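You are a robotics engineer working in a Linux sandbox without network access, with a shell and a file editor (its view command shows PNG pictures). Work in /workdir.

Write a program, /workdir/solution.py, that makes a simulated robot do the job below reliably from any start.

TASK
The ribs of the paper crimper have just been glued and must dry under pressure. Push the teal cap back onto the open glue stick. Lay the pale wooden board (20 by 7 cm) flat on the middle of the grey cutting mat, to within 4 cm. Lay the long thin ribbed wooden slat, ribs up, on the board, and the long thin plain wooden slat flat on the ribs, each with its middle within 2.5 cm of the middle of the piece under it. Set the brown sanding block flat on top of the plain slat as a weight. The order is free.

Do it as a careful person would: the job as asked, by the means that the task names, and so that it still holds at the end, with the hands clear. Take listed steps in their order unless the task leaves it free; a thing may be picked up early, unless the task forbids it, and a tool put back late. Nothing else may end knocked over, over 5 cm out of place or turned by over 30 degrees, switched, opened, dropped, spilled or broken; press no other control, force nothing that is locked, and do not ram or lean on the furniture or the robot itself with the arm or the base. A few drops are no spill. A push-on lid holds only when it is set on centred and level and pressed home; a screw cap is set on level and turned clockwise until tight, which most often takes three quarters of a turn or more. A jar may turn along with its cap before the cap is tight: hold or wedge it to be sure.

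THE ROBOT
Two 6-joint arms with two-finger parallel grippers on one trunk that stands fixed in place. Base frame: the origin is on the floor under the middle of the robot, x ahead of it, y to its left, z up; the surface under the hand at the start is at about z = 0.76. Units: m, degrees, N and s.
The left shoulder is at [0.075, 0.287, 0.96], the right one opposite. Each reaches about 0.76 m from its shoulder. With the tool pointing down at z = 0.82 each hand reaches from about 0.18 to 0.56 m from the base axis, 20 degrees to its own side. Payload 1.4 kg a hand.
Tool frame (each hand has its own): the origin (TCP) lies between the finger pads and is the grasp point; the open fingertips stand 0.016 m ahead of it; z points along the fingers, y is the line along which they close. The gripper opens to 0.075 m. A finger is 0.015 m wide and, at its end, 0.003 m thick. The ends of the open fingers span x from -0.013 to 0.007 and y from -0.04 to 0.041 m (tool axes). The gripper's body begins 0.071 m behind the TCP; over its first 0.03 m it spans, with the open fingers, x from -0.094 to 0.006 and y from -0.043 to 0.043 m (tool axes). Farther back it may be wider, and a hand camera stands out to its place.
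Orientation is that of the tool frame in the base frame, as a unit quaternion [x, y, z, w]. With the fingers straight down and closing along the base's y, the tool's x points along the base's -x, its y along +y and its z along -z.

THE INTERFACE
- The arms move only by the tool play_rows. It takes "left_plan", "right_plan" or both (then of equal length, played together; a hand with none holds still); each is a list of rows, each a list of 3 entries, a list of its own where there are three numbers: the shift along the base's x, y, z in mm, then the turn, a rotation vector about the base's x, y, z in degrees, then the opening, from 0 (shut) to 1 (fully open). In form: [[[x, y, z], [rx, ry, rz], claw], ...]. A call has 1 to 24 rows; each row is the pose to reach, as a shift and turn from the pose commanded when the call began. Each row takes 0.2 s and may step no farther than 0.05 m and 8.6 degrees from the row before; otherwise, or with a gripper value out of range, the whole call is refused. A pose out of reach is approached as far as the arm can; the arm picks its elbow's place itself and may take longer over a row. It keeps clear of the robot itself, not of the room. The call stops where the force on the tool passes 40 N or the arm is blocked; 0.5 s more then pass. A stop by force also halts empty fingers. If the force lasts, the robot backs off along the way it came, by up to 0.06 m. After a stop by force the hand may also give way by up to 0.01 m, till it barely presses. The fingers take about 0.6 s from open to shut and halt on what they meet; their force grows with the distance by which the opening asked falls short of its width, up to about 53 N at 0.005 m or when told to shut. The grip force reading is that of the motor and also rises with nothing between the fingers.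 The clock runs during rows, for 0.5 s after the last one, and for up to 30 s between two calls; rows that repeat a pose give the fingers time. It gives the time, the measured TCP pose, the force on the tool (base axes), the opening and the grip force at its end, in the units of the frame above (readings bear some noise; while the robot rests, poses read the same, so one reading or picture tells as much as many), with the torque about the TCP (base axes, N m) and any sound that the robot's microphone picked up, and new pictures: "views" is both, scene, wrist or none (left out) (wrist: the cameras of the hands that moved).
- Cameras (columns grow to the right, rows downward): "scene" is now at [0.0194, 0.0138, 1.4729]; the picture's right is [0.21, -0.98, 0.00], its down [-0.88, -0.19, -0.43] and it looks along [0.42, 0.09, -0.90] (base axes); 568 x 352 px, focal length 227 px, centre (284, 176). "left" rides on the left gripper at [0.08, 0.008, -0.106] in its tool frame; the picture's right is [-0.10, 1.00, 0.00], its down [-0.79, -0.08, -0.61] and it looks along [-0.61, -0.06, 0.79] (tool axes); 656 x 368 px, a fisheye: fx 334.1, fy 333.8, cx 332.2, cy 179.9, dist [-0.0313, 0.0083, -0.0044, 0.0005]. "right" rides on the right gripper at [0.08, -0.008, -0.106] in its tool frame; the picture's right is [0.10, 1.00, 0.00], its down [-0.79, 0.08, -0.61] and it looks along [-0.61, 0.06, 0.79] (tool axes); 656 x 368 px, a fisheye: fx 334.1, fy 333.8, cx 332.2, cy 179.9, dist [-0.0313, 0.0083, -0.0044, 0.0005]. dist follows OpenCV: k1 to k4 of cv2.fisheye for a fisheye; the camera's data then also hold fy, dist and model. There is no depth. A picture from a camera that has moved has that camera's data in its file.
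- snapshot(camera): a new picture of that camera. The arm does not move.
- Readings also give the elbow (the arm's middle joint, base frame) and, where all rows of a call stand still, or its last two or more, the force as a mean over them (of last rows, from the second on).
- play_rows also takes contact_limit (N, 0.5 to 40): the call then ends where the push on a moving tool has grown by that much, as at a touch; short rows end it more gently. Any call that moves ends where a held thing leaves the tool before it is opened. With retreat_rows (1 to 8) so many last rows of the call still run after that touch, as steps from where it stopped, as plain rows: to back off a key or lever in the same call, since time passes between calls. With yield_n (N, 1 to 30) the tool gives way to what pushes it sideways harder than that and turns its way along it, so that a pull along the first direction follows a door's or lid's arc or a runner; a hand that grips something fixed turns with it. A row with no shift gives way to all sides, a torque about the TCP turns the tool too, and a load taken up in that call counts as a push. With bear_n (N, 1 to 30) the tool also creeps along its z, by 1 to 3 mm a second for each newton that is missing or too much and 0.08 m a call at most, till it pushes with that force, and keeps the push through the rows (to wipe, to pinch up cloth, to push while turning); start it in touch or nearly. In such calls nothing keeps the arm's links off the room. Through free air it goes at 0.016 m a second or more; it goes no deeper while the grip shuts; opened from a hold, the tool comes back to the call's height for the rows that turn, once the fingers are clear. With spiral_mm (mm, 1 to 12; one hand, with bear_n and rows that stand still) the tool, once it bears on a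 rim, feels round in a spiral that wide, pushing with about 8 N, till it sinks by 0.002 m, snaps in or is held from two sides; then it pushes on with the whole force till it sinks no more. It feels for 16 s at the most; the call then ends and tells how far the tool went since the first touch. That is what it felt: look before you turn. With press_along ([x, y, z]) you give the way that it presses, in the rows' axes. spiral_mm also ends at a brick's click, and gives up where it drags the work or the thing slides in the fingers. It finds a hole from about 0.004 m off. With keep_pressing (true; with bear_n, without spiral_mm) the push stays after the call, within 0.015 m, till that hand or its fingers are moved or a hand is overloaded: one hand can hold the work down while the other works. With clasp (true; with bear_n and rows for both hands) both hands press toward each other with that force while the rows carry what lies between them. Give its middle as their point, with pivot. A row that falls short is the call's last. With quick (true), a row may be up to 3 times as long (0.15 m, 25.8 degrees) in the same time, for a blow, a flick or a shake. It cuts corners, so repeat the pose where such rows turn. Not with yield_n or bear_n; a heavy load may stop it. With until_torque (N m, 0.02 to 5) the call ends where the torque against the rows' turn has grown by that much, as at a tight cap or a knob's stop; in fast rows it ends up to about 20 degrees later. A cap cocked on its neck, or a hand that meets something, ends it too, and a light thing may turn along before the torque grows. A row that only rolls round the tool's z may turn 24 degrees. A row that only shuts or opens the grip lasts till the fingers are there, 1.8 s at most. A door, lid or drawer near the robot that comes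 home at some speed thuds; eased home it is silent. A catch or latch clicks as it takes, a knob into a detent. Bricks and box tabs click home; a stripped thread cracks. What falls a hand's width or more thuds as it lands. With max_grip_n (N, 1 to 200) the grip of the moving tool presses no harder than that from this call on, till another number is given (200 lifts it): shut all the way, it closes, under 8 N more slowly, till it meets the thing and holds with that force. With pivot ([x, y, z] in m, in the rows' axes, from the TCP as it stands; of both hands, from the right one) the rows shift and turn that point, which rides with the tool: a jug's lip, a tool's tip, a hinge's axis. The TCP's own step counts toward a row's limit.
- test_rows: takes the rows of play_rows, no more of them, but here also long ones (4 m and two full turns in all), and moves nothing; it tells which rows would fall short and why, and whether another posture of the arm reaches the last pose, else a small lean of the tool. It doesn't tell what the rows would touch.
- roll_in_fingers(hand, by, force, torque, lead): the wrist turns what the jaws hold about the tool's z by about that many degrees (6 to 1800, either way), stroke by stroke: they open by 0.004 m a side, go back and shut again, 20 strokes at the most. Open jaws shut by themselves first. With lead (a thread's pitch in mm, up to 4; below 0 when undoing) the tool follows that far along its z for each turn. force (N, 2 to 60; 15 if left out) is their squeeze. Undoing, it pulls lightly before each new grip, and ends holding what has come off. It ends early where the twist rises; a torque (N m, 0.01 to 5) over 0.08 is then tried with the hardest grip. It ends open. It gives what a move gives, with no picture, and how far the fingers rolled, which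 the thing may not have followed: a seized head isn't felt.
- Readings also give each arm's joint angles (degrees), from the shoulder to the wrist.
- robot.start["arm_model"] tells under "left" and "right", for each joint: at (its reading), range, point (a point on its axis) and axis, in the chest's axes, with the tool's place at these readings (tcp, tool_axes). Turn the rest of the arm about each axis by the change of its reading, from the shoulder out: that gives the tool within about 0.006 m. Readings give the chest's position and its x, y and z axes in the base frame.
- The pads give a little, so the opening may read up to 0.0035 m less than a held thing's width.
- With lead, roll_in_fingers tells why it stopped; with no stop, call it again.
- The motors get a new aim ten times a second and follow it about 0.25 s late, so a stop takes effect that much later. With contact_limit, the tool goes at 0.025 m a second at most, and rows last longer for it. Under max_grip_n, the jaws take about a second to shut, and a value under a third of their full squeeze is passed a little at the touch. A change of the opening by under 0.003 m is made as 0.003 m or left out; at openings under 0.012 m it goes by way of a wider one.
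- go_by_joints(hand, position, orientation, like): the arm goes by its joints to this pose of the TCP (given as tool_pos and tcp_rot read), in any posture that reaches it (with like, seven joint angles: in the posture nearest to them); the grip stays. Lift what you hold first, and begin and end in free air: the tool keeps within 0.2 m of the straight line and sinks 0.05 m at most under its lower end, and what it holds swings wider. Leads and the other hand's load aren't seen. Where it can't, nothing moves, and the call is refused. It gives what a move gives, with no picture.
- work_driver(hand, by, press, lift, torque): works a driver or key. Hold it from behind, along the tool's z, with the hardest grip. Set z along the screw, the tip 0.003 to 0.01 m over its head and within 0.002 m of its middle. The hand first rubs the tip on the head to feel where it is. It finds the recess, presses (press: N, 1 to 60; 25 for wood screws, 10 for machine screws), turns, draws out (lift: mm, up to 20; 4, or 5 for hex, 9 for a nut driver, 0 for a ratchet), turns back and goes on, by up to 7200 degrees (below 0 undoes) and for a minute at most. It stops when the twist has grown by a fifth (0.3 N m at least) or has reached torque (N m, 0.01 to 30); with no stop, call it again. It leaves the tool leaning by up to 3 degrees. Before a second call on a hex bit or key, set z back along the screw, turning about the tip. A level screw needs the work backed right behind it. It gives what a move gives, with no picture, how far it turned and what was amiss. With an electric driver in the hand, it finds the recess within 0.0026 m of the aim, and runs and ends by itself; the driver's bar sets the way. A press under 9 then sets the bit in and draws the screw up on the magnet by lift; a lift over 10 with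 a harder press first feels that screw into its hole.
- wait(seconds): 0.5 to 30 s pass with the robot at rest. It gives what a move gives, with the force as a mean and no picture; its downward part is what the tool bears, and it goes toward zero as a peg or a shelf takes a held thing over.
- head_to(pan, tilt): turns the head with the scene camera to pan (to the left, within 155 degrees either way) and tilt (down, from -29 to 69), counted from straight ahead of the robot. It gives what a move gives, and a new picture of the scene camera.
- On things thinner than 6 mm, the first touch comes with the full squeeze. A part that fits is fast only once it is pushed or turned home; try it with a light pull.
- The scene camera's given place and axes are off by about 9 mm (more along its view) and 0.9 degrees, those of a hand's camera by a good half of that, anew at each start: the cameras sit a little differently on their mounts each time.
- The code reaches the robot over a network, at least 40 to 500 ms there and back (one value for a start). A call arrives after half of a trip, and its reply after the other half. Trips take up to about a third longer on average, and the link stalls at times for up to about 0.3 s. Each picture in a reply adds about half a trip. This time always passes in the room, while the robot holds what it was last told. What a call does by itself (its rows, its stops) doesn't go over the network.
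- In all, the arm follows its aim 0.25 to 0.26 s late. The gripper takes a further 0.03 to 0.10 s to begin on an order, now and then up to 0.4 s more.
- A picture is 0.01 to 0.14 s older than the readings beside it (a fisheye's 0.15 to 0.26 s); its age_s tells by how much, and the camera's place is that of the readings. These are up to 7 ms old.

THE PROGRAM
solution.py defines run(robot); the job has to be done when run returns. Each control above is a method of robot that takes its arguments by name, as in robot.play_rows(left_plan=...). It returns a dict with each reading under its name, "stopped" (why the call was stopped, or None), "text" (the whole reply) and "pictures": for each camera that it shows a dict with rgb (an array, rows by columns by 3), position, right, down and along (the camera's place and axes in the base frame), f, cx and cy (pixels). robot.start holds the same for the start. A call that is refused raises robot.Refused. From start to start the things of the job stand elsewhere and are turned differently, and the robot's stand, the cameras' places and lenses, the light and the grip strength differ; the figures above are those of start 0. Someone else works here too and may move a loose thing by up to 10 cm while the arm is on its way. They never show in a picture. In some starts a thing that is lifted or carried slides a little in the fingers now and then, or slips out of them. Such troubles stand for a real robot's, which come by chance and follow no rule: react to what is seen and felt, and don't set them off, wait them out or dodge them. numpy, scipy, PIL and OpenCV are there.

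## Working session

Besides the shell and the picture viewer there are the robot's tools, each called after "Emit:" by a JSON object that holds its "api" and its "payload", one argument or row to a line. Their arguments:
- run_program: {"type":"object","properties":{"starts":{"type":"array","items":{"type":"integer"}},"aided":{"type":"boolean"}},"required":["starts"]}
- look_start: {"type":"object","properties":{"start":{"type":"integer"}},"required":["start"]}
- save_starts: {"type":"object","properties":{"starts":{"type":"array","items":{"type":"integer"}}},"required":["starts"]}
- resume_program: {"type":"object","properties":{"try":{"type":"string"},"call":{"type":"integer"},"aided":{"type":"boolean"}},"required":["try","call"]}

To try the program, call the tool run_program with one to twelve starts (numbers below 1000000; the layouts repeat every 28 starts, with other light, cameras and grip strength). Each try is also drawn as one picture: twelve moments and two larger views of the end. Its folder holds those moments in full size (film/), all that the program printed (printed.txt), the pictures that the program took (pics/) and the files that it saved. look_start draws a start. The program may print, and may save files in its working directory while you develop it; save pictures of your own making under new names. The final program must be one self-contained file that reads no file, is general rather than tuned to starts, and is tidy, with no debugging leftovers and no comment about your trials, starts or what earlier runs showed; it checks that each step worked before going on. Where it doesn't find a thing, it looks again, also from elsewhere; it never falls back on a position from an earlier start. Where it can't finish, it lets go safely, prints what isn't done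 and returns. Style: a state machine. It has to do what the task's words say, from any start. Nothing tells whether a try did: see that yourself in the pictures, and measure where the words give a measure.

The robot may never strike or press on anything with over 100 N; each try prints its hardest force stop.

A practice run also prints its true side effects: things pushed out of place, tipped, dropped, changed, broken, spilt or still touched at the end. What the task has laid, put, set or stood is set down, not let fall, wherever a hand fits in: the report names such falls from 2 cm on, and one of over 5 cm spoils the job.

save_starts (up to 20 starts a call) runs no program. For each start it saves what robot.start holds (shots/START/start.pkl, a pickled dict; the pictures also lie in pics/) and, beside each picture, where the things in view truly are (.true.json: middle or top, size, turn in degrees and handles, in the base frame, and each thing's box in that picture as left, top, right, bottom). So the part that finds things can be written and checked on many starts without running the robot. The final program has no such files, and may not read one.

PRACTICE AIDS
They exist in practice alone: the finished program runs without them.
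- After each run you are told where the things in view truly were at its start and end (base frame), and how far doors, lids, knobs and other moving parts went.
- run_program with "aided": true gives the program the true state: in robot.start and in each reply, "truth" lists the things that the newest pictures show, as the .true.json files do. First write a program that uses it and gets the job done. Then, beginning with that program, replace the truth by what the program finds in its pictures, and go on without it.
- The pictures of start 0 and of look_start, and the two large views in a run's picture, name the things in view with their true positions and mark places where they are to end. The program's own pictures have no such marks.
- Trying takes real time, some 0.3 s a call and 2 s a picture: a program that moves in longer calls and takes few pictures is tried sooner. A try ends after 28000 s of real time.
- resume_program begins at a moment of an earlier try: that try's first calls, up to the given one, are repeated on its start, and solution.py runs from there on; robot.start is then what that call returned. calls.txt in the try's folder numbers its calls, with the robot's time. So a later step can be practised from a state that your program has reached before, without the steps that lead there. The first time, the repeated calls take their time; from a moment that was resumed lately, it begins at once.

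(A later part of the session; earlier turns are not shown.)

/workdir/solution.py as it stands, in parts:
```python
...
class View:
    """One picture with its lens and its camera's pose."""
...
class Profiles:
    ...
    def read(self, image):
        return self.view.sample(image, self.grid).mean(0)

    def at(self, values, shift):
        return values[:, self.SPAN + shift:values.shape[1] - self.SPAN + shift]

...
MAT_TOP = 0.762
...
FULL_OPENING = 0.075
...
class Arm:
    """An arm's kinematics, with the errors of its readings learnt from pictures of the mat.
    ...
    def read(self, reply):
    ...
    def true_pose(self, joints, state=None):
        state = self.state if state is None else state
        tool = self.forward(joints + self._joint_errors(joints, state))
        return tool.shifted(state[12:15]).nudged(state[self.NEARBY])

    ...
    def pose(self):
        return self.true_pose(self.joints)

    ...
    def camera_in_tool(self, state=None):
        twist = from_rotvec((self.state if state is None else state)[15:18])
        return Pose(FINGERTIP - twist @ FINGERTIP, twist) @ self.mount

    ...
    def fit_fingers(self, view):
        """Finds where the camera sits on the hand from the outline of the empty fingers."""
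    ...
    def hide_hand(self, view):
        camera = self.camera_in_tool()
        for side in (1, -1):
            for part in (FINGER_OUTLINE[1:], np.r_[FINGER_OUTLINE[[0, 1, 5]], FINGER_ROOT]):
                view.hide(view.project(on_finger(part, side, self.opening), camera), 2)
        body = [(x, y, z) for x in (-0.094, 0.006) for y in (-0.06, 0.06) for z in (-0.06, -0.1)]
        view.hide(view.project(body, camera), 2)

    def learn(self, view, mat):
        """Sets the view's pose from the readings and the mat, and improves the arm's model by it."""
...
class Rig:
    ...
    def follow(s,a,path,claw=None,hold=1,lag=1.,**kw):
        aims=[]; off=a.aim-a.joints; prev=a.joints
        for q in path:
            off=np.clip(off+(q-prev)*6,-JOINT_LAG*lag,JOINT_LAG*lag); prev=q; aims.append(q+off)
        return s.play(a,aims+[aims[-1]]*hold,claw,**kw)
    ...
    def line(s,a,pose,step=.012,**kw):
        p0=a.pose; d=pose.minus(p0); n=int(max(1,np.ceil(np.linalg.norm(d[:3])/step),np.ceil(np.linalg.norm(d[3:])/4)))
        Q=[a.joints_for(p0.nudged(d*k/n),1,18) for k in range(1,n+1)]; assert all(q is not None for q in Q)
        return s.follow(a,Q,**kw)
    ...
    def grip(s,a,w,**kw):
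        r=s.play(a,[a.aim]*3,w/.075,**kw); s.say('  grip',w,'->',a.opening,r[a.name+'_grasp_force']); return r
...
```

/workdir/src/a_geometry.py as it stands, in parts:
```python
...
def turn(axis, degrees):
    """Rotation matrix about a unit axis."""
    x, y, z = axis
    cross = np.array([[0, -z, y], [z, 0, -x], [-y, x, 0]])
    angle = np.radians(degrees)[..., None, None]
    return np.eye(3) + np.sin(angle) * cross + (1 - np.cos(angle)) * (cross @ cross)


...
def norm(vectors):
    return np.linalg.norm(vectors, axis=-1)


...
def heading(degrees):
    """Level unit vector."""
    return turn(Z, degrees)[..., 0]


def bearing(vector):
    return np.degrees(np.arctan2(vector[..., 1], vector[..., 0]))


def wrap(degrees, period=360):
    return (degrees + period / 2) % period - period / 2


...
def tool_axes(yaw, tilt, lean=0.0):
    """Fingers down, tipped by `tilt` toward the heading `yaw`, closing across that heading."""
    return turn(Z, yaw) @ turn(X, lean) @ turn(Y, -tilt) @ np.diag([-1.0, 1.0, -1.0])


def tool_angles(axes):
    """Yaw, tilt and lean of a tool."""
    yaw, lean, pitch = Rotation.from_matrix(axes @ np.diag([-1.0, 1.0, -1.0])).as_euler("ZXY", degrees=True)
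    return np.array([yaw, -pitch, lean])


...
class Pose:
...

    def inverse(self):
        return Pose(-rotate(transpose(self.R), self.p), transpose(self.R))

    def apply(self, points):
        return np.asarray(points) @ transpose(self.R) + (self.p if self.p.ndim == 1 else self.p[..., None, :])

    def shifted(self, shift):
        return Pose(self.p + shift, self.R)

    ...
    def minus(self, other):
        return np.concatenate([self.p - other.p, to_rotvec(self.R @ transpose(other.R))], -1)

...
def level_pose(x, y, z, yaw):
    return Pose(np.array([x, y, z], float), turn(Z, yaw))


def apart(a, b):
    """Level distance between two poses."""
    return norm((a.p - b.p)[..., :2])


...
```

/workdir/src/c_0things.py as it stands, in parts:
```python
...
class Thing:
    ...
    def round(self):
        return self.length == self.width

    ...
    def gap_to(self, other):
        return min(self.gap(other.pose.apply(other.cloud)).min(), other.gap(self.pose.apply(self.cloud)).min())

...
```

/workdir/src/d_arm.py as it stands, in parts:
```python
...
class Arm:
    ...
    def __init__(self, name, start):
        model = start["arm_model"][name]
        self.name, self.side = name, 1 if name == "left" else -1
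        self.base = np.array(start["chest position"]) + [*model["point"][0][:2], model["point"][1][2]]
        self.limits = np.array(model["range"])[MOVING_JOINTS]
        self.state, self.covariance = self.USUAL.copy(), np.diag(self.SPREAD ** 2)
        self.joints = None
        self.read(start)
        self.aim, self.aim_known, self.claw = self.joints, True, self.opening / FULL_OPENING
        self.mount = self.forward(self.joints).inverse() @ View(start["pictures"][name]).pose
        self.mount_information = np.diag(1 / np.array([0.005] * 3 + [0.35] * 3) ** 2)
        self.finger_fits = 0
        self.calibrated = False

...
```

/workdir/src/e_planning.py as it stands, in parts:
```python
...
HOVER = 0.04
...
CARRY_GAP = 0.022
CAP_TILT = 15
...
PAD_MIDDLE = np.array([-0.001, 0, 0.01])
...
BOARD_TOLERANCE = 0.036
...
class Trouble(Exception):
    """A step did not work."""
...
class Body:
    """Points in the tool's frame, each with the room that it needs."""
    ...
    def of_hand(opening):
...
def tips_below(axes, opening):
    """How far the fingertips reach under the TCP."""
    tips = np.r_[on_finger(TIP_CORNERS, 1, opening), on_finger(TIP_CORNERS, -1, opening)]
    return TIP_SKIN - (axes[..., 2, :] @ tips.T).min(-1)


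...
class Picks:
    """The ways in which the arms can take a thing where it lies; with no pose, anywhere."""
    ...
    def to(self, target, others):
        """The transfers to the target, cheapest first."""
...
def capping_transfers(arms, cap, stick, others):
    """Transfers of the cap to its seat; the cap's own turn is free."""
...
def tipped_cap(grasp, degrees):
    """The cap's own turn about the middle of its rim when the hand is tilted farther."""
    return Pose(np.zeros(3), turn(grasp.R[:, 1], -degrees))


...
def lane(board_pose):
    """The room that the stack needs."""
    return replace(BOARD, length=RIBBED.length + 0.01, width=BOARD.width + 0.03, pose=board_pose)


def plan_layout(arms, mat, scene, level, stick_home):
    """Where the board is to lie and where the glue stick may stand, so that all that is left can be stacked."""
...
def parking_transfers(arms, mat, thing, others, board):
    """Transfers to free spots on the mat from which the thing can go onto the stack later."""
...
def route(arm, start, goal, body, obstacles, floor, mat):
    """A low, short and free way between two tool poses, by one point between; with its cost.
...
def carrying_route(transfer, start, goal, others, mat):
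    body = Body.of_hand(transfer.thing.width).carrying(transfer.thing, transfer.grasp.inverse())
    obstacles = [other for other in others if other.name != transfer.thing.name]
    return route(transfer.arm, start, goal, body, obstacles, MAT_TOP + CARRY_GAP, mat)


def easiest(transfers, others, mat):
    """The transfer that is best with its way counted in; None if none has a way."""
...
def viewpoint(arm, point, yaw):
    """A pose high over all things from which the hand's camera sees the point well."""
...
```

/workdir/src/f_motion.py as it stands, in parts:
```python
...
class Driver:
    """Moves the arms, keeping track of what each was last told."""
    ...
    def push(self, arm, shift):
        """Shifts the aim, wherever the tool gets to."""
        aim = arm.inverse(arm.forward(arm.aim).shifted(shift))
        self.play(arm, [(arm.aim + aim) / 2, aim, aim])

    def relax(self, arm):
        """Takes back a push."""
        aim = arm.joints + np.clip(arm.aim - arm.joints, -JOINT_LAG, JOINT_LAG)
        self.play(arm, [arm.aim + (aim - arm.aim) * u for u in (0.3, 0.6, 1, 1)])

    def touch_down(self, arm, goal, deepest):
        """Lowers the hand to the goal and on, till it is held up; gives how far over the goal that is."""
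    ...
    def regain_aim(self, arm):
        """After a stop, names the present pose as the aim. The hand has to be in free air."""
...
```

```bash
cd /workdir; cat > src/h_job.py <<'EOF'
# ---------------------------------------------------------------- the job

MOST_SETBACKS = 14
MOST_DECISIONS = 60


class State(Enum):
    SURVEY = auto()
    DECIDE = auto()
    APPROACH = auto()
    GRASP = auto()
    CARRY = auto()
    PRESS_CAP = auto()
    SET_DOWN = auto()
    RELEASE = auto()
    RECOVER = auto()
    CONFIRM = auto()
    GIVE_UP = auto()
    DONE = auto()


class Job:
    """The state machine. Each state is the method of its name and gives the next state."""

    def __init__(self, robot):
        self.robot = robot
        self.arms = [Arm(name, robot.start) for name in ("left", "right")]
        self.driver = Driver(robot, self.arms)
        self.sight = Sight(robot, self.arms)
        self.transfer = self.layout = self.stick_home = None
        self.planned_on = {}
        self.holding = False
        self.setbacks = self.decisions = 0

    def run(self):
        state = State.SURVEY
        while state is not State.DONE:
            try:
                state = getattr(self, state.name.lower())()
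            except (Trouble, self.robot.Refused) as trouble:
                print(f"{state.name}: {trouble}")
                self.setbacks += 1
                state = State.RECOVER if self.setbacks <= MOST_SETBACKS else State.GIVE_UP

    # ---- states

    def survey(self):
        for arm in self.arms:
            self.park(arm)
        self.sight.survey()
        for arm in self.arms:
            for point in self.sight.worth_a_look(arm):
                self.look_at(arm, point, bearing(point - arm.base))
        if self.sight.missing():
            raise Trouble("not found: " + ", ".join(self.sight.missing()))
        return State.DECIDE

    def decide(self):
        self.decisions += 1
        if self.decisions > MOST_DECISIONS:
            return State.GIVE_UP
        if self.sight.missing():
            return State.SURVEY
        if not self.left_to_do():
            return State.CONFIRM
        self.transfer = self.next_transfer()
        self.planned_on = dict(self.scene)
        return State.APPROACH

    def approach(self):
        arm, thing = self.transfer.arm, self.transfer.thing
        tool = thing.pose @ self.transfer.grasp
        self.look_at(arm, (thing.pose.p + tool.p) / 2, tool_angles(tool.R)[0])
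        if self.disturbed():
            return State.DECIDE
        self.driver.grip(arm, thing.opening)
        self.travel(arm, self.pick_pose().shifted(HOVER * Z), MAT_TOP + CARRY_GAP)
        self.sight.look(arm)
        return State.DECIDE if self.disturbed() else State.GRASP

    def grasp(self):
        arm, thing = self.transfer.arm, self.scene[self.transfer.thing.name]
        tool = self.pick_pose()
        self.driver.line(arm, tool.shifted(0.01 * Z), CAREFUL)
        if thing.tips_at == 0 and thing.bottom < MAT_TOP + BOARD.height + 0.001:
            over = self.driver.touch_down(arm, tool, 0.008)
            thing = thing.at(thing.pose.shifted(over * Z))
        else:
            self.driver.line(arm, tool, SLOW)
            over = arm.pose.p[2] - tool.p[2]
        if over > 0.005:
            raise Trouble(f"the fingers were held up over the {thing.name}")
        self.driver.grip(arm, 0, thing.squeeze)
        self.holding = True
        self.transfer = replace(self.transfer, thing=thing, grasp=seated_grasp(thing, arm.pose, self.transfer.grasp))
        self.check_hold()
        self.driver.line(arm, arm.pose.shifted(0.015 * Z), 2 * SLOW)
        self.check_hold()
        return State.CARRY

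    def carry(self):
        arm, thing = self.transfer.arm, self.transfer.thing
        self.look_in_hand()
        lift = (TIP - SEAT + 0.028) if thing.name == CAP.name else CARRY_GAP
        goal = (self.transfer.target @ self.transfer.grasp).shifted(lift * Z)
        way, cost = carrying_route(self.transfer, arm.pose, goal, self.scene.values(), self.sight.mat)
        if cost == np.inf:
            raise Trouble(f"there is no way to carry the {thing.name}")
        self.driver.follow(arm, way, CAREFUL)
        self.look_in_hand()
        return State.PRESS_CAP if thing.name == CAP.name else State.SET_DOWN

    def press_cap(self):
        arm, grasp = self.transfer.arm, self.transfer.grasp

        def rim_at(height, ahead, tilt):
            stick = self.scene[STICK.name].pose
            rim = Pose(stick.p + height * Z, self.transfer.target.R) @ tipped_cap(grasp, tilt)
            tool = rim @ grasp
            return tool.shifted(ahead * heading(tool_angles(tool.R)[0]))

        for height in (TIP + 0.022, TIP + 0.009):
            self.driver.line(arm, rim_at(height, 0, CAP_TILT), SLOW)
            self.look_in_hand()
            grasp = self.transfer.grasp
        for height, ahead, tilt in ((NECK + 0.005, 0, CAP_TILT), (NECK - 0.002, -0.003, CAP_TILT),
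                                    (NECK - 0.005, -0.001, CAP_TILT / 2), (SEAT + 0.002, 0, 0)):
            goal = rim_at(height, ahead, tilt)
            self.driver.line(arm, goal, SLOW)
            if arm.pose.p[2] - goal.p[2] > 0.005:
                raise Trouble("the cap does not go over the glue stick's neck")
        self.driver.heard = ""
        for _ in range(9):
            drift = (arm.pose.p - goal.p) * [1, 1, 0]
            self.driver.push(arm, -0.006 * Z - 0.5 * drift)
            if "snap" in self.driver.heard:
                break
        else:
            raise Trouble("the cap did not snap home")
        self.sight.note_capped()
        return State.RELEASE

    def set_down(self):
        arm = self.transfer.arm
        self.driver.line(arm, (self.transfer.target @ self.transfer.grasp).shifted(0.01 * Z), 2 * SLOW)
        self.look_in_hand()
        if self.driver.touch_down(arm, self.transfer.target @ self.transfer.grasp, 0.015) > 0.006:
            raise Trouble(f"the {self.transfer.thing.name} was held up over its place")
        self.sight.note_placed(self.transfer.thing.at(self.transfer.target))
        return State.RELEASE

    def release(self):
        arm, thing = self.transfer.arm, self.transfer.thing
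        self.let_go(arm, thing.opening)
        self.sight.look(arm)
        self.look_at(arm, self.transfer.target.p, tool_angles(arm.pose.R)[0])
        return State.DECIDE

    def recover(self):
        if self.holding and self.grips_something():
            self.put_back()
        elif self.holding:
            self.let_go(self.transfer.arm, self.transfer.thing.opening)
        for arm in self.arms:
            if not arm.aim_known:
                self.driver.line(arm, arm.pose.shifted(0.02 * Z), CAREFUL)
                self.driver.regain_aim(arm)
        self.layout = None
        return State.SURVEY

    def confirm(self):
        for arm in self.arms:
            self.park(arm)
        self.sight.survey()
        if self.sight.missing() or self.left_to_do():
            return State.SURVEY
        print("Done: the cap is on, and the board, both slats and the block are stacked on the mat.")
        return State.DONE

    def give_up(self):
        print("Not done: " + "; ".join(self.left_to_do()))
        return State.DONE

    # ---- deciding

    @property
    def scene(self):
        return self.sight.scene

    def left_to_do(self):
        steps = [f"the {thing.name} is not in its place" for thing in STACK[stacked(self.scene, self.sight.mat):]]
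        return steps if self.sight.capped else ["the cap is not on the glue stick"] + steps

    def next_transfer(self):
        mat, things = self.sight.mat, list(self.scene.values())
        stick = self.scene[STICK.name]
        if self.stick_home is None:
            self.stick_home = stick.pose.p
        if not self.sight.capped:
            return self.chosen(CAP, capping_transfers(self.arms, self.scene[CAP.name], stick, things))
        level = stacked(self.scene, mat)
        if self.layout is None:
            self.layout = plan_layout(self.arms, mat, self.scene, level, self.stick_home)
        board, standing = self.layout
        if apart(standing.pose, stick.pose) > 0.008:
            return self.chosen(STICK, Picks(self.arms, stick, things).to(standing.pose, things))
        if level and apart(board, self.scene[BOARD.name].pose) < 0.008:
            board = self.scene[BOARD.name].pose
        else:
            level = 0
        thing = self.scene[STACK[level].name]
        for later in (self.scene[later.name] for later in STACK[:level:-1]):
            if lane(board).gap_to(later) < 0 or (later.bottom > thing.bottom + 0.002 and later.gap_to(thing) < 0):
                return self.chosen(later, parking_transfers(self.arms, mat, later, things, board))
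        target = board if level == 0 else place_on(self.scene, level)
        transfer = easiest(Picks(self.arms, thing, things).to(target, things), things, mat)
        return transfer or self.chosen(thing, parking_transfers(self.arms, mat, thing, things, board))

    def chosen(self, thing, transfers):
        transfer = easiest(transfers, self.scene.values(), self.sight.mat)
        if transfer is None:
            raise Trouble(f"there is no way to move the {thing.name}")
        return transfer

    def disturbed(self):
        """Whether something is not where it was when the transfer was planned."""
        moved = [name for name, thing in self.planned_on.items()
                 if name not in self.scene or displacement(thing, self.scene[name]) > 0.012]
        if moved:
            self.layout = None
        return bool(moved)

    # ---- doing

    def pick_pose(self):
        return self.scene[self.transfer.thing.name].pose @ self.transfer.grasp

    def travel(self, arm, goal, floor):
        way, cost = route(arm, arm.pose, goal, Body.of_hand(arm.opening), self.scene.values(), floor, self.sight.mat)
        if cost == np.inf:
            raise Trouble(f"the {arm.name} hand finds no way")
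        self.driver.follow(arm, way.then(goal), FAST)

    def park(self, arm):
        if norm(arm.pose.p - PARKED[arm.name].p) > 0.04:
            self.travel(arm, PARKED[arm.name], MAT_TOP + HOVER)

    def look_at(self, arm, point, yaw):
        self.park(next(other for other in self.arms if other is not arm))
        self.travel(arm, viewpoint(arm, point, yaw), MAT_TOP + CARRY_GAP)
        if arm.claw < 1:
            self.driver.grip(arm, FULL_OPENING)
        self.sight.look(arm)

    def grips_something(self):
        return self.transfer.arm.opening > 0.004

    def check_hold(self):
        thing, opening = self.transfer.thing, self.transfer.arm.opening
        if not -0.005 < opening - thing.width < 0.006:
            raise Trouble(f"the {thing.name} is not held: the fingers are {1000 * opening:.0f} mm apart")

    def look_in_hand(self):
        self.check_hold()
        grasp = self.sight.look_in_hand(self.transfer.arm, self.transfer.thing, self.transfer.grasp)
        self.transfer = replace(self.transfer, grasp=grasp)

    def let_go(self, arm, opening):
        self.driver.relax(arm)
        self.driver.grip(arm, opening)
        self.holding = False
        self.driver.line(arm, arm.pose.shifted(HOVER * Z), 2 * SLOW)

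    def put_back(self):
        arm, thing = self.transfer.arm, self.transfer.thing
        origin = thing.pose @ self.transfer.grasp
        self.driver.relax(arm)
        if apart(arm.pose, origin) > 0.005:
            way, cost = carrying_route(self.transfer, arm.pose, origin.shifted(0.015 * Z), self.scene.values(), self.sight.mat)
            self.driver.follow(arm, way.then(origin.shifted(0.015 * Z)), CAREFUL)
        self.driver.touch_down(arm, origin, 0.02)
        self.let_go(arm, min(arm.opening + 0.015, FULL_OPENING))


def run(robot):
    Job(robot).run()
EOF
cat >> src/e_planning.py <<'EOF'
def seated_grasp(thing, tool, planned):
    """The tool's pose in the thing's frame once the shut pads have squared and centred the thing."""
    measured = thing.pose.inverse() @ tool
    yaw, _, lean = tool_angles(planned.R)
    axes = tool_axes(yaw, tool_angles(measured.R)[1], lean)
    across = heading(yaw + 90)
    return Pose(measured.p - across * (across @ (measured.p + axes @ PAD_MIDDLE)), axes)


def displacement(before, after):
    """How far the ends of a thing have moved."""
    turned = 0 if before.round else abs(wrap(before.pose.yaw - after.pose.yaw, 180))
    return norm(before.pose.p - after.pose.p) + np.radians(turned) * before.length / 2


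def stacked(scene, mat):
    """How many pieces lie as they should, from the board up."""
    if BOARD.name not in scene or apart(scene[BOARD.name].pose, mat) > BOARD_TOLERANCE or scene[BOARD.name].bottom > MAT_TOP + 0.001:
        return 0
    for level, (aside, askew) in enumerate(((0.012, 10), (0.005, 2.5), (0.0065, 15)), 1):
        if STACK[level].name not in scene:
            return level
        offset = place_on(scene, level).inverse() @ scene[STACK[level].name].pose
        if (abs(offset.p) > (0.016, aside, 0.001)).any() or abs(wrap(offset.yaw, 180)) > askew:
            return level
    return len(STACK)


def place_on(scene, level):
    """Where the piece of this level belongs, on the pieces as they lie."""
    under = scene[STACK[level - 1].name]
    place = under.pose.shifted(under.height * Z)
    if STACK[level] is BLOCK:
        across = place.R[:, 1]
        place = place.shifted(0.6 * across * (across @ (scene[RIBBED.name].pose.p - place.p)))
    return place


EOF
python3 - <<'EOF'
s=open('/workdir/src/a_geometry.py').read()
s=s.replace('''    def inverse(self):''','''    def then(self, pose):
        """These stacked poses and one more."""
        return Pose(np.r_[self.p, [pose.p]], np.r_[self.R, [pose.R]])

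    def inverse(self):''')
open('/workdir/src/a_geometry.py','w').write(s)
EOF
cat > dev/truth_sight.py <<'EOF'
import pickle,time
np.set_printoptions(precision=3,suppress=True,linewidth=200)
NAMES={'scrap board':BOARD,'three-rib crimper slat':RIBBED,'spare slat':PLAIN,'sanding block':BLOCK,'glue stick':STICK,'glue stick cap':CAP}
OUT=open('out.txt','w'); LOG=[]
def say(*a): print(*a,file=OUT,flush=True)
class Sight:
    def __init__(s,robot,arms):
        s.robot,s.arms=robot,arms; s.scene={}; s.capped=False; s.T={}; s.truth(robot.start)
        t=s.T['cutting mat']; s.mat=level_pose(*t['centre'][:2],MAT_TOP,t['yaw']); s.update()
        for a in arms: s.calibrate(a,robot.start,True,'start')
    def truth(s,r): s.T.update({t['name']:t for t in r.get('truth',[]) if 'centre' in t and 'size' in t})
    def update(s,skip=None):
        for n,th in NAMES.items():
            if n not in s.T or th.name==skip or (th is CAP and s.capped): continue
            t=s.T[n]; z=t['centre'][2]-(.089 if th is STICK else th.height)/2
            levels=np.array([.76,.762]+([.774] if th is RIBBED else [.779] if th is PLAIN else [.782] if th is BLOCK else [])); k=abs(levels-z).argmin()
            z=levels[k] if abs(levels[k]-z)<.0025 else z
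            yaw=t['yaw']
            if th.name in s.scene: old=s.scene[th.name].pose.yaw; yaw=old if th.round else old+wrap(yaw-old,180)
            s.scene[th.name]=th.at(level_pose(*t['centre'][:2],z,yaw))
    def calibrate(s,a,r,empty,tag,held=None):
        v=View(r['pictures'][a.name]); p0=a.pose
        if empty and a.finger_fits<4: a.fit_fingers(v)
        a.hide_hand(v); things=[t for t in s.scene.values() if not held or t.name!=held[0].name]+([held[0].at(a.pose@held[1].inverse())] if held else [])
        f=a.learn(v,s.mat,things)
        pic=dict(r['pictures'][a.name]); pic['rgb']=cv2.imencode('.png',np.asarray(pic['rgb'],np.uint8))[1].tobytes()
        c=a.camera_in_tool()
        LOG.append(dict(tag=tag,cam=a.name,pic=pic,truth=r.get('truth'),T=dict(s.T),pose=(v.pose.p,v.pose.R),tool=(a.pose.p,a.pose.R),mount=(c.p,c.R),opening=a.opening,joints=a.joints,capped=s.capped,held=held and (held[0].name,held[1].p,held[1].R),fit=(f.agreeing,f.expected)))
        say('   look',len(LOG)-1,a.name[0],tag,f.agreeing,'/',f.expected,'jump',(a.pose.minus(p0)*[1e3,1e3,1e3,1,1,1]).round(1))
    def survey(s):
        r=s.robot.head_to(pan=0,tilt=58); s.truth(r); s.update()
        pic=dict(r['pictures']['scene']); pic['rgb']=cv2.imencode('.png',np.asarray(pic['rgb'],np.uint8))[1].tobytes()
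        LOG.append(dict(tag='survey',cam='scene',pic=pic,truth=r.get('truth'),T=dict(s.T),capped=s.capped,joints=[a.joints for a in s.arms]))
    def worth_a_look(s,arm):
        return [s.mat.apply([-arm.side*.12*np.sign(s.mat.R[1,0]*-1),0,0])]
    def missing(s): return [t.name for t in THINGS if t.name not in s.scene and not(t is CAP and s.capped)]
    def look(s,a):
        r=s.robot.snapshot(camera=a.name); s.truth(r); s.update(); s.calibrate(a,r,True,STATE[0])
    def look_in_hand(s,a,thing,grasp):
        r=s.robot.snapshot(camera=a.name); s.truth(r); s.update(thing.name); s.calibrate(a,r,False,STATE[0],(thing,grasp))
        n=next(k for k,v in NAMES.items() if v.name==thing.name); t=s.T[n]; e=a.pose@grasp.inverse()
        d=(np.array(t['centre'])-e.apply([0,0,(.089 if n=='glue stick' else thing.height)/2]))@e.R
        say('     in hand',thing.name,'true-believed',(d*1e3).round(1),'dyaw %.1f'%wrap(t['yaw']-e.yaw,180),'tilt',t['tilt'],'op',a.opening)
        return grasp
    def note_capped(s): s.capped=True; s.scene.pop('cap')
    def note_placed(s,thing): s.scene[thing.name]=thing
STATE=['']
EOF
cat > dev/tracer.py <<'EOF'

def _wrap_states():
    for st in State:
        n=st.name.lower()
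        if hasattr(Job,n):
            def w(self,f=getattr(Job,n),n=n):
                STATE[0]=n; t0=time.time()
                try: r=f(self)
                except Exception as e: say('!!',n,repr(e)); raise
                if n=='decide' and r is State.APPROACH:
                    t=self.transfer; a=tool_angles(t.grasp.R)
                    say(f'== {t.thing.name} {t.arm.name} tilt {a[1]:.0f} lean {a[2]:.0f} off {t.grasp.p[0]*np.cos(np.radians(a[0]))*1e3:.0f} cost {t.cost:.1f}',t.thing.pose.p,'%.0f'%t.thing.pose.yaw,'->',t.target.p,'%.0f'%t.target.yaw,'%.0fs'%(time.time()-t0))
                if n=='release' and hasattr(self.sight,'T') and self.sight.T:
                    t=self.transfer; k=next(k for k,v in NAMES.items() if v.name==t.thing.name); u=self.sight.T[k]
                    say('   placed',((np.array(u['centre'])-t.target.apply([0,0,t.thing.height/2]))@t.target.R*1e3).round(1),'dyaw %.1f'%wrap(u['yaw']-t.target.yaw,180),'tilt',u['tilt'])
                return r
            setattr(Job,n,w)
    f0=Driver.touch_down
    def td(self,arm,goal,deepest):
        r=f0(self,arm,goal,deepest); say('   touch',((arm.pose.p-goal.p)@turn(Z,tool_angles(goal.R)[0])*1e3).round(1),'aim depth %.1f'%((arm.true_pose(arm.aim).p[2]-goal.p[2])*1e3),'F',arm.force); return r
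    Driver.touch_down=td
    f1=Driver.read
    def rd(self,reply):
        f1(self,reply)
        if reply.get('heard') or reply.get('stopped'): say('   HEARD/STOP',reply.get('heard'),reply.get('stopped'),reply['time_s'],[a.force for a in self.arms],[a.opening for a in self.arms])
    Driver.read=rd
_wrap_states()
def run(robot):
    try: Job(robot).run()
    finally: pickle.dump(LOG,open('log.pkl','wb'))
EOF
cat > mk_truth.sh <<'EOF'
cd /workdir; cat src/[a-f]_*.py dev/truth_sight.py src/h_job.py dev/tracer.py > solution.py; python3 -m pyflakes solution.py 2>/dev/null | head; python3 -m py_compile solution.py
EOF
sh mk_truth.sh
```

```text
(no output)
```

Emit:
{"api": "run_program", "payload": {
  "starts": [9],
  "aided": true
}}

```text
start 9: the program ran to its end; ended at 573 s after 247 calls; force stops 0; side effects: none; picture: runs/008_start9/film.png
truly, at the start (base frame, m): glue stick middle [0.321, -0.075, 0.806], turned -129.0 degrees; scrap board middle [0.456, -0.144, 0.768], turned -141.0 degrees; cutting mat top [0.517, 0.019, 0.762], turned -45.0 degrees; three-rib crimper slat middle [0.771, -0.112, 0.762], turned 45.0 degrees; spare slat middle [0.286, 0.138, 0.762], turned 45.0 degrees; sanding block middle [0.578, 0.12, 0.777], turned 102.0 degrees; glue stick cap middle [0.332, -0.021, 0.774], turned -45.0 degrees; cutting mat middle [0.517, 0.019, 0.761], turned -45.0 degrees
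truly, at the end (base frame, m): glue stick middle [0.344, -0.098, 0.806], turned -146.0 degrees; scrap board middle [0.518, 0.019, 0.768], turned 170.0 degrees; cutting mat top [0.517, 0.018, 0.762], turned -45.0 degrees; three-rib crimper slat middle [0.52, 0.019, 0.776], turned -10.0 degrees; spare slat middle [0.521, 0.018, 0.78], turned -10.0 degrees; sanding block middle [0.521, 0.017, 0.797], turned 169.0 degrees; glue stick cap middle [0.344, -0.098, 0.844], turned -35.0 degrees
truly, parts that move: pen button slides from 0 (shut) to 5 (open) mm: -0 at the start, -0 to -0 on the way, -0 at the end; spring clamp arm turns from 0 (shut) to 36 (open) degrees: -0 at the start, -0 to -0 on the way, -0 at the end; spring clamp arm turns from 0 (shut) to 36 (open) degrees: -0 at the start, -0 to -0 on the way, -0 at the end; spring clamp arm turns from 0 (shut) to 36 (open) degrees: -0 at the start, -0 to -0 on the way, -0 at the end
PRESS_CAP: the cap did not snap home
PRESS_CAP: the cap did not snap home
Done: the cap is on, and the board, both slats and the block are stacked on the mat.
```

```bash
cd /workdir; cat runs/008_start9/out.txt | tr -s ' ' | cut -c1-150
```

```text
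 look 0 l start 415 / 356 jump [-1.7 -3.3 5.3 -2.3 -1.9 -1.3]
 look 1 r start 467 / 477 jump [-0.9 4.1 4.1 0.9 -1.6 -2. ]
 look 3 l survey 471 / 373 jump [ 0.6 3. -0.6 -0.1 0.2 -0.1]
 look 4 r survey 480 / 433 jump [ 0. -2.9 0.7 0. -0. 0. ]
== cap left tilt 30 lean 0 off -4 cost 0.7 [ 0.332 -0.021 0.762] -45 -> [ 0.321 -0.075 0.832] -30 3s
 look 5 l approach 481 / 391 jump [ 0.4 2.4 -1.1 0.2 -0. 0.1]
 look 6 l approach 381 / 328 jump [ 1.4 1.2 -1.2 0.2 -0.3 0.1]
 look 7 l carry 361 / 312 jump [-1.1 -0.5 -1.2 0. -0. -0.2]
 in hand cap true-believed [ 0.3 -1. 0.4] dyaw -1.7 tilt 1 op 0.025
 look 8 l carry 303 / 277 jump [-0.6 -0.4 -0.6 -0. 0. -0.1]
 in hand cap true-believed [ 0.2 -0.4 0.4] dyaw -1.0 tilt 1 op 0.025
 look 9 l press_cap 221 / 221 jump [-0.8 -1.6 0.5 -0.1 -0.1 -0.2]
 in hand cap true-believed [-1.2 -1.1 -0.1] dyaw -1.9 tilt 15 op 0.025
 look 10 l press_cap 263 / 243 jump [-0.2 -0.3 -0.3 0. -0. -0.1]
 in hand cap true-believed [-0.4 -0.3 0.5] dyaw -1.8 tilt 15 op 0.025
!! press_cap Trouble('the cap did not snap home')
 touch [-0.6 0.2 0.7] aim depth -8.8 F [-0.9 0.2 7.1]
 look 12 l survey 478 / 373 jump [ 0.4 -0.1 0.9 -0.1 -0.1 0.1]
 look 13 r survey 475 / 433 jump [-0.4 -0.3 -0. 0. 0. -0. ]
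== cap left tilt 25 lean 0 off -4 cost 0.4 [ 0.332 -0.018 0.762] -45 -> [ 0.331 -0.086 0.832] -30 3s
 look 14 l approach 479 / 391 jump [ 0.2 0.6 -0.3 0. -0. 0.2]
 look 15 l approach 388 / 333 jump [-0.1 0.9 -0.9 0.1 -0.1 -0.1]
 look 16 l carry 388 / 332 jump [ 0.2 0.6 -0.5 0. -0. -0. ]
 in hand cap true-believed [-0. -1. 0.7] dyaw -3.7 tilt 1 op 0.025
 look 17 l carry 302 / 260 jump [-0.2 0.4 -0.5 0.1 0. -0. ]
 in hand cap true-believed [ 0.2 -2. -0.5] dyaw -4.0 tilt 0 op 0.0246
 look 18 l press_cap 220 / 223 jump [-0.8 -1.2 0.1 -0. -0. -0.1]
 in hand cap true-believed [-0.8 -1.4 -0. ] dyaw -4.0 tilt 15 op 0.025
 look 19 l press_cap 263 / 243 jump [-0.3 -0.4 -0.2 0. -0. -0.1]
 in hand cap true-believed [-0.6 -1.2 -0.4] dyaw -3.8 tilt 15 op 0.025
!! press_cap Trouble('the cap did not snap home')
 touch [-1.2 -2.3 0.8] aim depth -8.9 F [-2.4 1.1 5.9]
 look 21 l survey 472 / 390 jump [ 0.2 -0.2 1. -0. -0. 0.1]
 look 22 r survey 492 / 443 jump [-0.1 0.2 0.1 0. 0. -0. ]
== cap right tilt 8 lean -0 off -1 cost 0.2 [ 0.328 -0.016 0.762] -45 -> [ 0.342 -0.099 0.832] -30 3s
 look 23 r approach 358 / 323 jump [-1.1 -3.9 -1.2 -0.2 0.2 -0.1]
 look 24 r approach 217 / 186 jump [ 0.2 -1. -1.2 -0.1 0.1 0. ]
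 look 25 r carry 151 / 123 jump [-0.1 0.4 -0.8 -0.1 0. 0.1]
 in hand cap true-believed [0.9 1. 0. ] dyaw -4.3 tilt 1 op 0.025
 look 26 r carry 293 / 248 jump [-0.4 0.7 -0. -0. 0. 0.1]
 in hand cap true-believed [0.6 0.7 1.5] dyaw -4.8 tilt 0 op 0.025
 look 27 r press_cap 366 / 315 jump [ 0.6 -0.1 0.5 -0. -0.1 0. ]
 in hand cap true-believed [1.4 0.5 0.9] dyaw -4.4 tilt 15 op 0.025
 look 28 r press_cap 358 / 304 jump [ 0.4 -0.4 0.2 -0. -0.1 -0. ]
 in hand cap true-believed [1.6 0.6 1. ] dyaw -5.0 tilt 15 op 0.025
 HEARD/STOP snap None 360.5 [array([ 1. , 0.5, -0.7]), array([-0.9, -0.2, 12.7])] [0.0749, 0.025]
 look 29 r release 365 / 322 jump [-0.2 0.2 -0.4 -0.1 -0. 0.1]
 look 30 r release 448 / 412 jump [ 0.5 -0.5 -0.1 -0.1 -0. -0.2]
 placed [ 1.2 1.9 -0. ] dyaw -5.0 tilt 0
== board right tilt 25 lean 0 off -5 cost 0.5 [ 0.456 -0.144 0.762] -141 -> [0.517 0.019 0.762] 170 2s
 look 31 r approach 427 / 337 jump [ 0.1 1.1 -0.1 0.1 0. 0.1]
 look 32 r approach 414 / 337 jump [ 0.4 0.7 0.7 -0. -0.1 0.2]
 look 33 r carry 307 / 267 jump [ 0.2 -0.3 0.2 -0. -0. 0.1]
 in hand board true-believed [ 0.1 0.9 -1.1] dyaw -0.1 tilt 1 op 0.0593
 look 34 r carry 294 / 211 jump [-0.6 -0.8 -1.3 0. -0. -0. ]
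 in hand board true-believed [-0.3 0.4 -1.2] dyaw -0.0 tilt 0 op 0.0593
 look 35 r set_down 298 / 224 jump [-0.2 0.2 -0.1 -0. -0. 0. ]
 in hand board true-believed [-1.2 0.5 -1. ] dyaw 0.2 tilt 1 op 0.0593
 touch [-0.6 -0.6 0.9] aim depth -10.7 F [4.5 4.7 3.9]
 look 36 r release 360 / 275 jump [-0.3 -0.2 -1.1 0. -0. 0. ]
 look 37 r release 498 / 391 jump [-0.2 0.1 -0.6 -0. -0. -0. ]
 placed [-1. -0.2 0. ] dyaw 0.0 tilt 0
== ribbed slat right tilt 40 lean 0 off -140 cost 5.3 [ 0.771 -0.112 0.76 ] 45 -> [0.518 0.019 0.774] -10 1s
 look 38 r approach 441 / 381 jump [-0.4 2. 1.3 0.2 0.2 0.1]
 look 39 r approach 106 / 172 jump [-0.4 0.4 1.3 0.1 0. 0. ]
 touch [ 0.6 -1.7 -0.9] aim depth -11.6 F [-0.2 0.2 2.2]
 look 40 r carry 96 / 134 jump [-0.1 0. -0.2 -0. -0. 0. ]
 in hand ribbed slat true-believed [ 0.6 -1.2 0.6] dyaw -0.3 tilt 0 op 0.0183
 look 41 r carry 385 / 329 jump [ 0.2 -0.6 -1.5 -0.1 -0.1 0. ]
 in hand ribbed slat true-believed [ 1.9 -1.5 0.5] dyaw -0.1 tilt 0 op 0.0183
 look 42 r set_down 379 / 291 jump [ 0.1 -0. -0.5 -0. -0. 0. ]
 in hand ribbed slat true-believed [ 0.9 -0.4 0.7] dyaw 0.2 tilt 1 op 0.0183
 touch [ 0.1 -0.7 -0.2] aim depth -9.1 F [-0.7 -1.9 3.5]
 look 43 r release 430 / 354 jump [-0.6 0.1 -1.1 -0. 0. 0.1]
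 look 44 r release 417 / 364 jump [-1.1 1.1 -0.2 0. 0.1 0.1]
 placed [ 2.1 -0.6 -0.5] dyaw 0.0 tilt 0
== plain slat left tilt 14 lean 0 off -33 cost 0.3 [0.286 0.138 0.76 ] 45 -> [0.52 0.018 0.779] -10 4s
 look 45 l approach 422 / 311 jump [ 0.1 -0.3 0. 0.1 0.2 0.1]
 look 46 l approach 375 / 287 jump [-0.9 0.1 -0.5 0. 0.2 0. ]
 touch [ 0.3 1.3 -0.2] aim depth -7.2 F [-2.3 0.7 6.3]
 look 47 l carry 316 / 249 jump [-0.7 -0.7 -0.1 0.1 0. -0.1]
 in hand plain slat true-believed [ 1.4 -0.3 -0.1] dyaw 0.3 tilt 0 op 0.0183
 look 48 l carry 464 / 325 jump [-1.4 -2.1 1.3 -0.1 -0.1 -0.2]
 in hand plain slat true-believed [ 1.5 -0.9 -0.2] dyaw -0.1 tilt 0 op 0.0183
 look 49 l set_down 427 / 300 jump [-0. -0.2 0.2 -0. -0. -0. ]
 in hand plain slat true-believed [ 2.3 -0.8 0.3] dyaw -0.1 tilt 0 op 0.0183
 touch [-1.6 0.7 -0.1] aim depth -10.6 F [-3.4 2.3 2.9]
 look 50 l release 463 / 325 jump [-0.4 -0.2 -0.4 0. 0. -0. ]
 look 51 l release 517 / 372 jump [ 0. 0.3 0. -0. -0. 0.1]
 placed [ 1. 0.2 -0.5] dyaw 0.0 tilt 0
== sanding block left tilt 30 lean 0 off -6 cost 0.9 [0.579 0.12 0.762] 102 -> [0.521 0.018 0.782] 170 1s
 look 52 l approach 488 / 354 jump [ 0.2 -1.5 1.5 -0.2 -0. -0.2]
 look 53 l approach 402 / 307 jump [-0.1 -0.1 0.9 -0.1 -0. -0.1]
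 look 54 l carry 308 / 226 jump [ 0. 1.7 -0.5 0. 0. 0.1]
 in hand sanding block true-believed [ 0. 0.5 -0.5] dyaw -0.4 tilt 2 op 0.0612
 look 55 l carry 380 / 229 jump [-0.4 0.2 -0.4 -0. -0. -0.1]
 in hand sanding block true-believed [-0.3 0.7 -0.5] dyaw 0.0 tilt 2 op 0.0612
 look 56 l set_down 360 / 218 jump [-0.6 -1.1 0.4 0. -0.1 -0.1]
 in hand sanding block true-believed [0.1 1.2 0.6] dyaw -0.2 tilt 0 op 0.0612
 touch [-0.1 0.3 -0.9] aim depth -10.5 F [-0.6 0.3 2.2]
 look 57 l release 421 / 266 jump [-0.1 -0.1 -0.2 -0.1 -0. -0. ]
 look 58 l release 579 / 383 jump [-1.3 -0.8 0.3 0.1 -0. -0.2]
 placed [-0.2 1.5 0. ] dyaw -1.0 tilt 0
```

View /workdir/runs/008_start9/film.png

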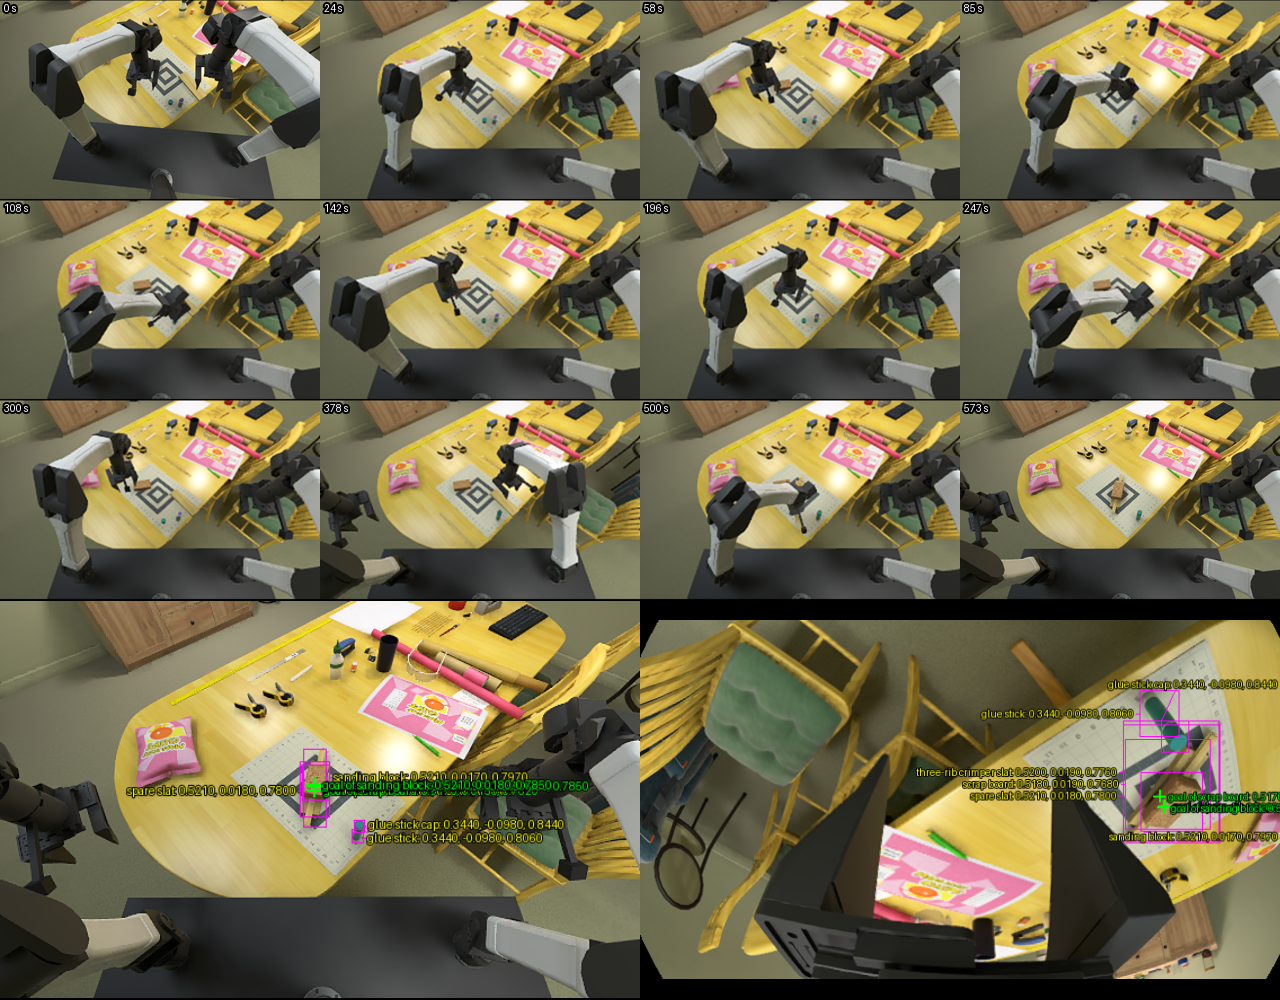

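```bash
cd /workdir; cat > dev/e6.py <<'EOF'

def run(robot):
    j=Job(robot); d=j.driver; L,R=j.arms; rec=[]
    f1=Driver.read
    def rd(self,reply):
        f1(self,reply); self.last=reply
    Driver.read=rd
    try:
        j.park(L); a=R
        for p,yaw,tilt in [((.40,-.03),30,14),((.50,.0),20,30),((.33,-.10),0,25)]:
            j.look_at(a,np.array([*p,.762]),yaw); d.grip(a,.02)
            ax=tool_axes(yaw,tilt); t=Pose(np.array([*p,.762+tips_below(ax,.02)]),ax)
            j.travel(a,t.shifted(.03*Z),.78); j.sight.look(a); d.line(a,t.shifted(.01*Z),CAREFUL); d.touch_down(a,t,.01)
            for sh in [-Z*.01]*3+[X*.006,-X*.012,X*.006,Y*.006,-Y*.012,Y*.006]:
                d.push(a,sh); r=robot.wait(seconds=1); a.read(r)
                rec.append((a.aim,a.joints,r['right_wrist_force'],r['right_moment'],r.get('right_mean force')))
                say((a.aim-a.joints).round(2),a.force,(a.pose.p-t.p)*1e3)
            d.relax(a); d.line(a,t.shifted(.05*Z),CAREFUL)
        for tilt in (42,46,50):
            p=(.53,.0); ax=tool_axes(25,tilt); t=Pose(np.array([*p,.762+tips_below(ax,.02)]),ax)
            d.line(a,t.shifted(.03*Z),CAREFUL); j.sight.look(a); d.line(a,t.shifted(.015*Z),SLOW)
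            say('tilt',tilt,'over',d.touch_down(a,t,.01)*1e3,'now',tool_angles(a.pose.R),a.force); d.relax(a); d.line(a,t.shifted(.04*Z),CAREFUL)
        ax=tool_axes(25,20); t=Pose(np.array([.45,0,.88]),ax)
        d.line(a,t,CAREFUL); say('err',(a.pose.p-t.p)*1e3,a.aim-a.joints); q=a.joints
        a.aim_known=False; d.regain_aim(a); say('after gbj',a.joints-q,d.last['time_s'],d.last['text'][:200])
        for s in (-Z,Z,X,-X,Y,-Y):
            t=t.shifted(.04*s); d.line(a,t,CAREFUL); say('err',(a.pose.p-t.p)*1e3,(a.aim-a.joints).round(2))
    finally: pickle.dump(rec,open('rec.pkl','wb'))
EOF
cat src/[a-f]_*.py dev/truth_sight.py src/h_job.py dev/e6.py > solution.py
```

```text
(no output)
```

Emit:
{"api": "run_program", "payload": {
  "starts": [3],
  "aided": true
}}

```text
start 3: the program crashed; ended at 2 s after 1 calls; force stops 0; side effects: none; picture: runs/009_start3/film.png
truly, at the start (base frame, m): glue stick middle [0.513, 0.105, 0.806], turned -107.0 degrees; scrap board middle [0.488, -0.066, 0.768], turned 58.0 degrees; cutting mat top [0.517, 0.019, 0.762], turned -45.0 degrees; three-rib crimper slat middle [0.616, -0.278, 0.762], turned 45.0 degrees; spare slat middle [0.379, 0.205, 0.762], turned 45.0 degrees; sanding block middle [0.598, 0.209, 0.777], turned 81.0 degrees; glue stick cap middle [0.332, -0.021, 0.774], turned -45.0 degrees; cutting mat middle [0.517, 0.019, 0.761], turned -45.0 degrees
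truly, at the end (base frame, m): glue stick middle [0.513, 0.105, 0.806], turned -107.0 degrees; scrap board middle [0.488, -0.066, 0.768], turned 58.0 degrees; cutting mat top [0.517, 0.019, 0.762], turned -45.0 degrees; three-rib crimper slat middle [0.616, -0.278, 0.762], turned 45.0 degrees; spare slat middle [0.379, 0.205, 0.762], turned 45.0 degrees; sanding block middle [0.598, 0.209, 0.777], turned 81.0 degrees; glue stick cap middle [0.332, -0.021, 0.774], turned -45.0 degrees; cutting mat middle [0.517, 0.019, 0.761], turned -45.0 degrees
Traceback (most recent call last):
  File "solution.py", line 1397, in run
    j.park(L); a=R
    ~~~~~~^^^
  File "solution.py", line 1348, in park
    self.travel(arm, PARKED[arm.name], MAT_TOP + HOVER)
    ~~~~~~~~~~~^^^^^^^^^^^^^^^^^^^^^^^^^^^^^^^^^^^^^^^^
  File "solution.py", line 1344, in travel
    self.driver.follow(arm, way.then(goal), FAST)
    ~~~~~~~~~~~~~~~~~~^^^^^^^^^^^^^^^^^^^^^^^^^^^
  File "solution.py", line 1016, in follow
    self.play(arm, aims + aims[-1:])
    ~~~~~~~~~^^^^^^^^^^^^^^^^^^^^^^^
  File "solution.py", line 995, in play
    reply = self.robot.play_rows(**{f"{arm.name}_plan": rows}, views="none", **options)
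Refused: 1.0013333333333334 is not a number from 0 to 1
```

```bash
cd /workdir; sed -i 's/self.joints, True, self.opening \/ FULL_OPENING/self.joints, True, 1.0/' src/d_arm.py; wc -l src/*; cat src/[a-f]_*.py dev/truth_sight.py src/h_job.py dev/e6.py > solution.py
```

```text
  135 src/a_geometry.py
  152 src/b_camera.py
   91 src/c_0things.py
   95 src/c_mat.py
  187 src/d_arm.py
  312 src/e_planning.py
   83 src/f_motion.py
  286 src/h_job.py
 1341 total
```

Emit:
{"api": "run_program", "payload": {
  "starts": [3],
  "aided": true
}}

```text
start 3: the program crashed; ended at 117 s after 71 calls; force stops 1, the hardest at 40 N; side effects: cutting mat is still touched; picture: runs/010_start3/film.png
truly, at the start (base frame, m): glue stick middle [0.513, 0.105, 0.806], turned -107.0 degrees; scrap board middle [0.488, -0.066, 0.768], turned 58.0 degrees; cutting mat top [0.517, 0.019, 0.762], turned -45.0 degrees; three-rib crimper slat middle [0.616, -0.278, 0.762], turned 45.0 degrees; spare slat middle [0.379, 0.205, 0.762], turned 45.0 degrees; sanding block middle [0.598, 0.209, 0.777], turned 81.0 degrees; glue stick cap middle [0.332, -0.021, 0.774], turned -45.0 degrees; cutting mat middle [0.517, 0.019, 0.761], turned -45.0 degrees
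truly, at the end (base frame, m): glue stick middle [0.522, 0.109, 0.806], turned -107.0 degrees; scrap board middle [0.526, -0.043, 0.768], turned 58.0 degrees; cutting mat top [0.525, 0.023, 0.762], turned -45.0 degrees; three-rib crimper slat middle [0.616, -0.278, 0.762], turned 45.0 degrees; spare slat middle [0.379, 0.205, 0.762], turned 45.0 degrees; sanding block middle [0.606, 0.214, 0.777], turned 81.0 degrees; glue stick cap middle [0.34, -0.017, 0.774], turned -45.0 degrees; cutting mat middle [0.525, 0.023, 0.761], turned -45.0 degrees; pen button middle [0.647, -0.41, 0.767], slid to -0.0 (shut 0.0, open 0.005)
truly, parts that move: pen button slides from 0 (shut) to 5 (open) mm: -0 at the start, -0 to -0 on the way, -0 at the end; spring clamp arm turns from 0 (shut) to 36 (open) degrees: -0 at the start, -0 to -0 on the way, -0 at the end; spring clamp arm turns from 0 (shut) to 36 (open) degrees: -0 at the start, -0 to -0 on the way, -0 at the end; spring clamp arm turns from 0 (shut) to 36 (open) degrees: -0 at the start, -0 to -0 on the way, -0 at the end
Traceback (most recent call last):
  File "solution.py", line 1403, in run
    d.push(a,sh); r=robot.wait(seconds=1); a.read(r)
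    ~~~~~~^^^^^^
  File "solution.py", line 1025, in push
    self.play(arm, [(arm.aim + aim) / 2, aim, aim])
    ~~~~~~~~~^^^^^^^^^^^^^^^^^^^^^^^^^^^^^^^^^^^^^^
  File "solution.py", line 1000, in play
    raise Trouble(f"the {arm.name} arm was stopped: {reply['stopped'] or 'out of reach'}")
<run_path>.Trouble: the right arm was stopped: stopped in row 3 (right hand): the force on the tool passed its limit at 40 N (the readings are from after the stop); the commanded pose is now the measured one
```

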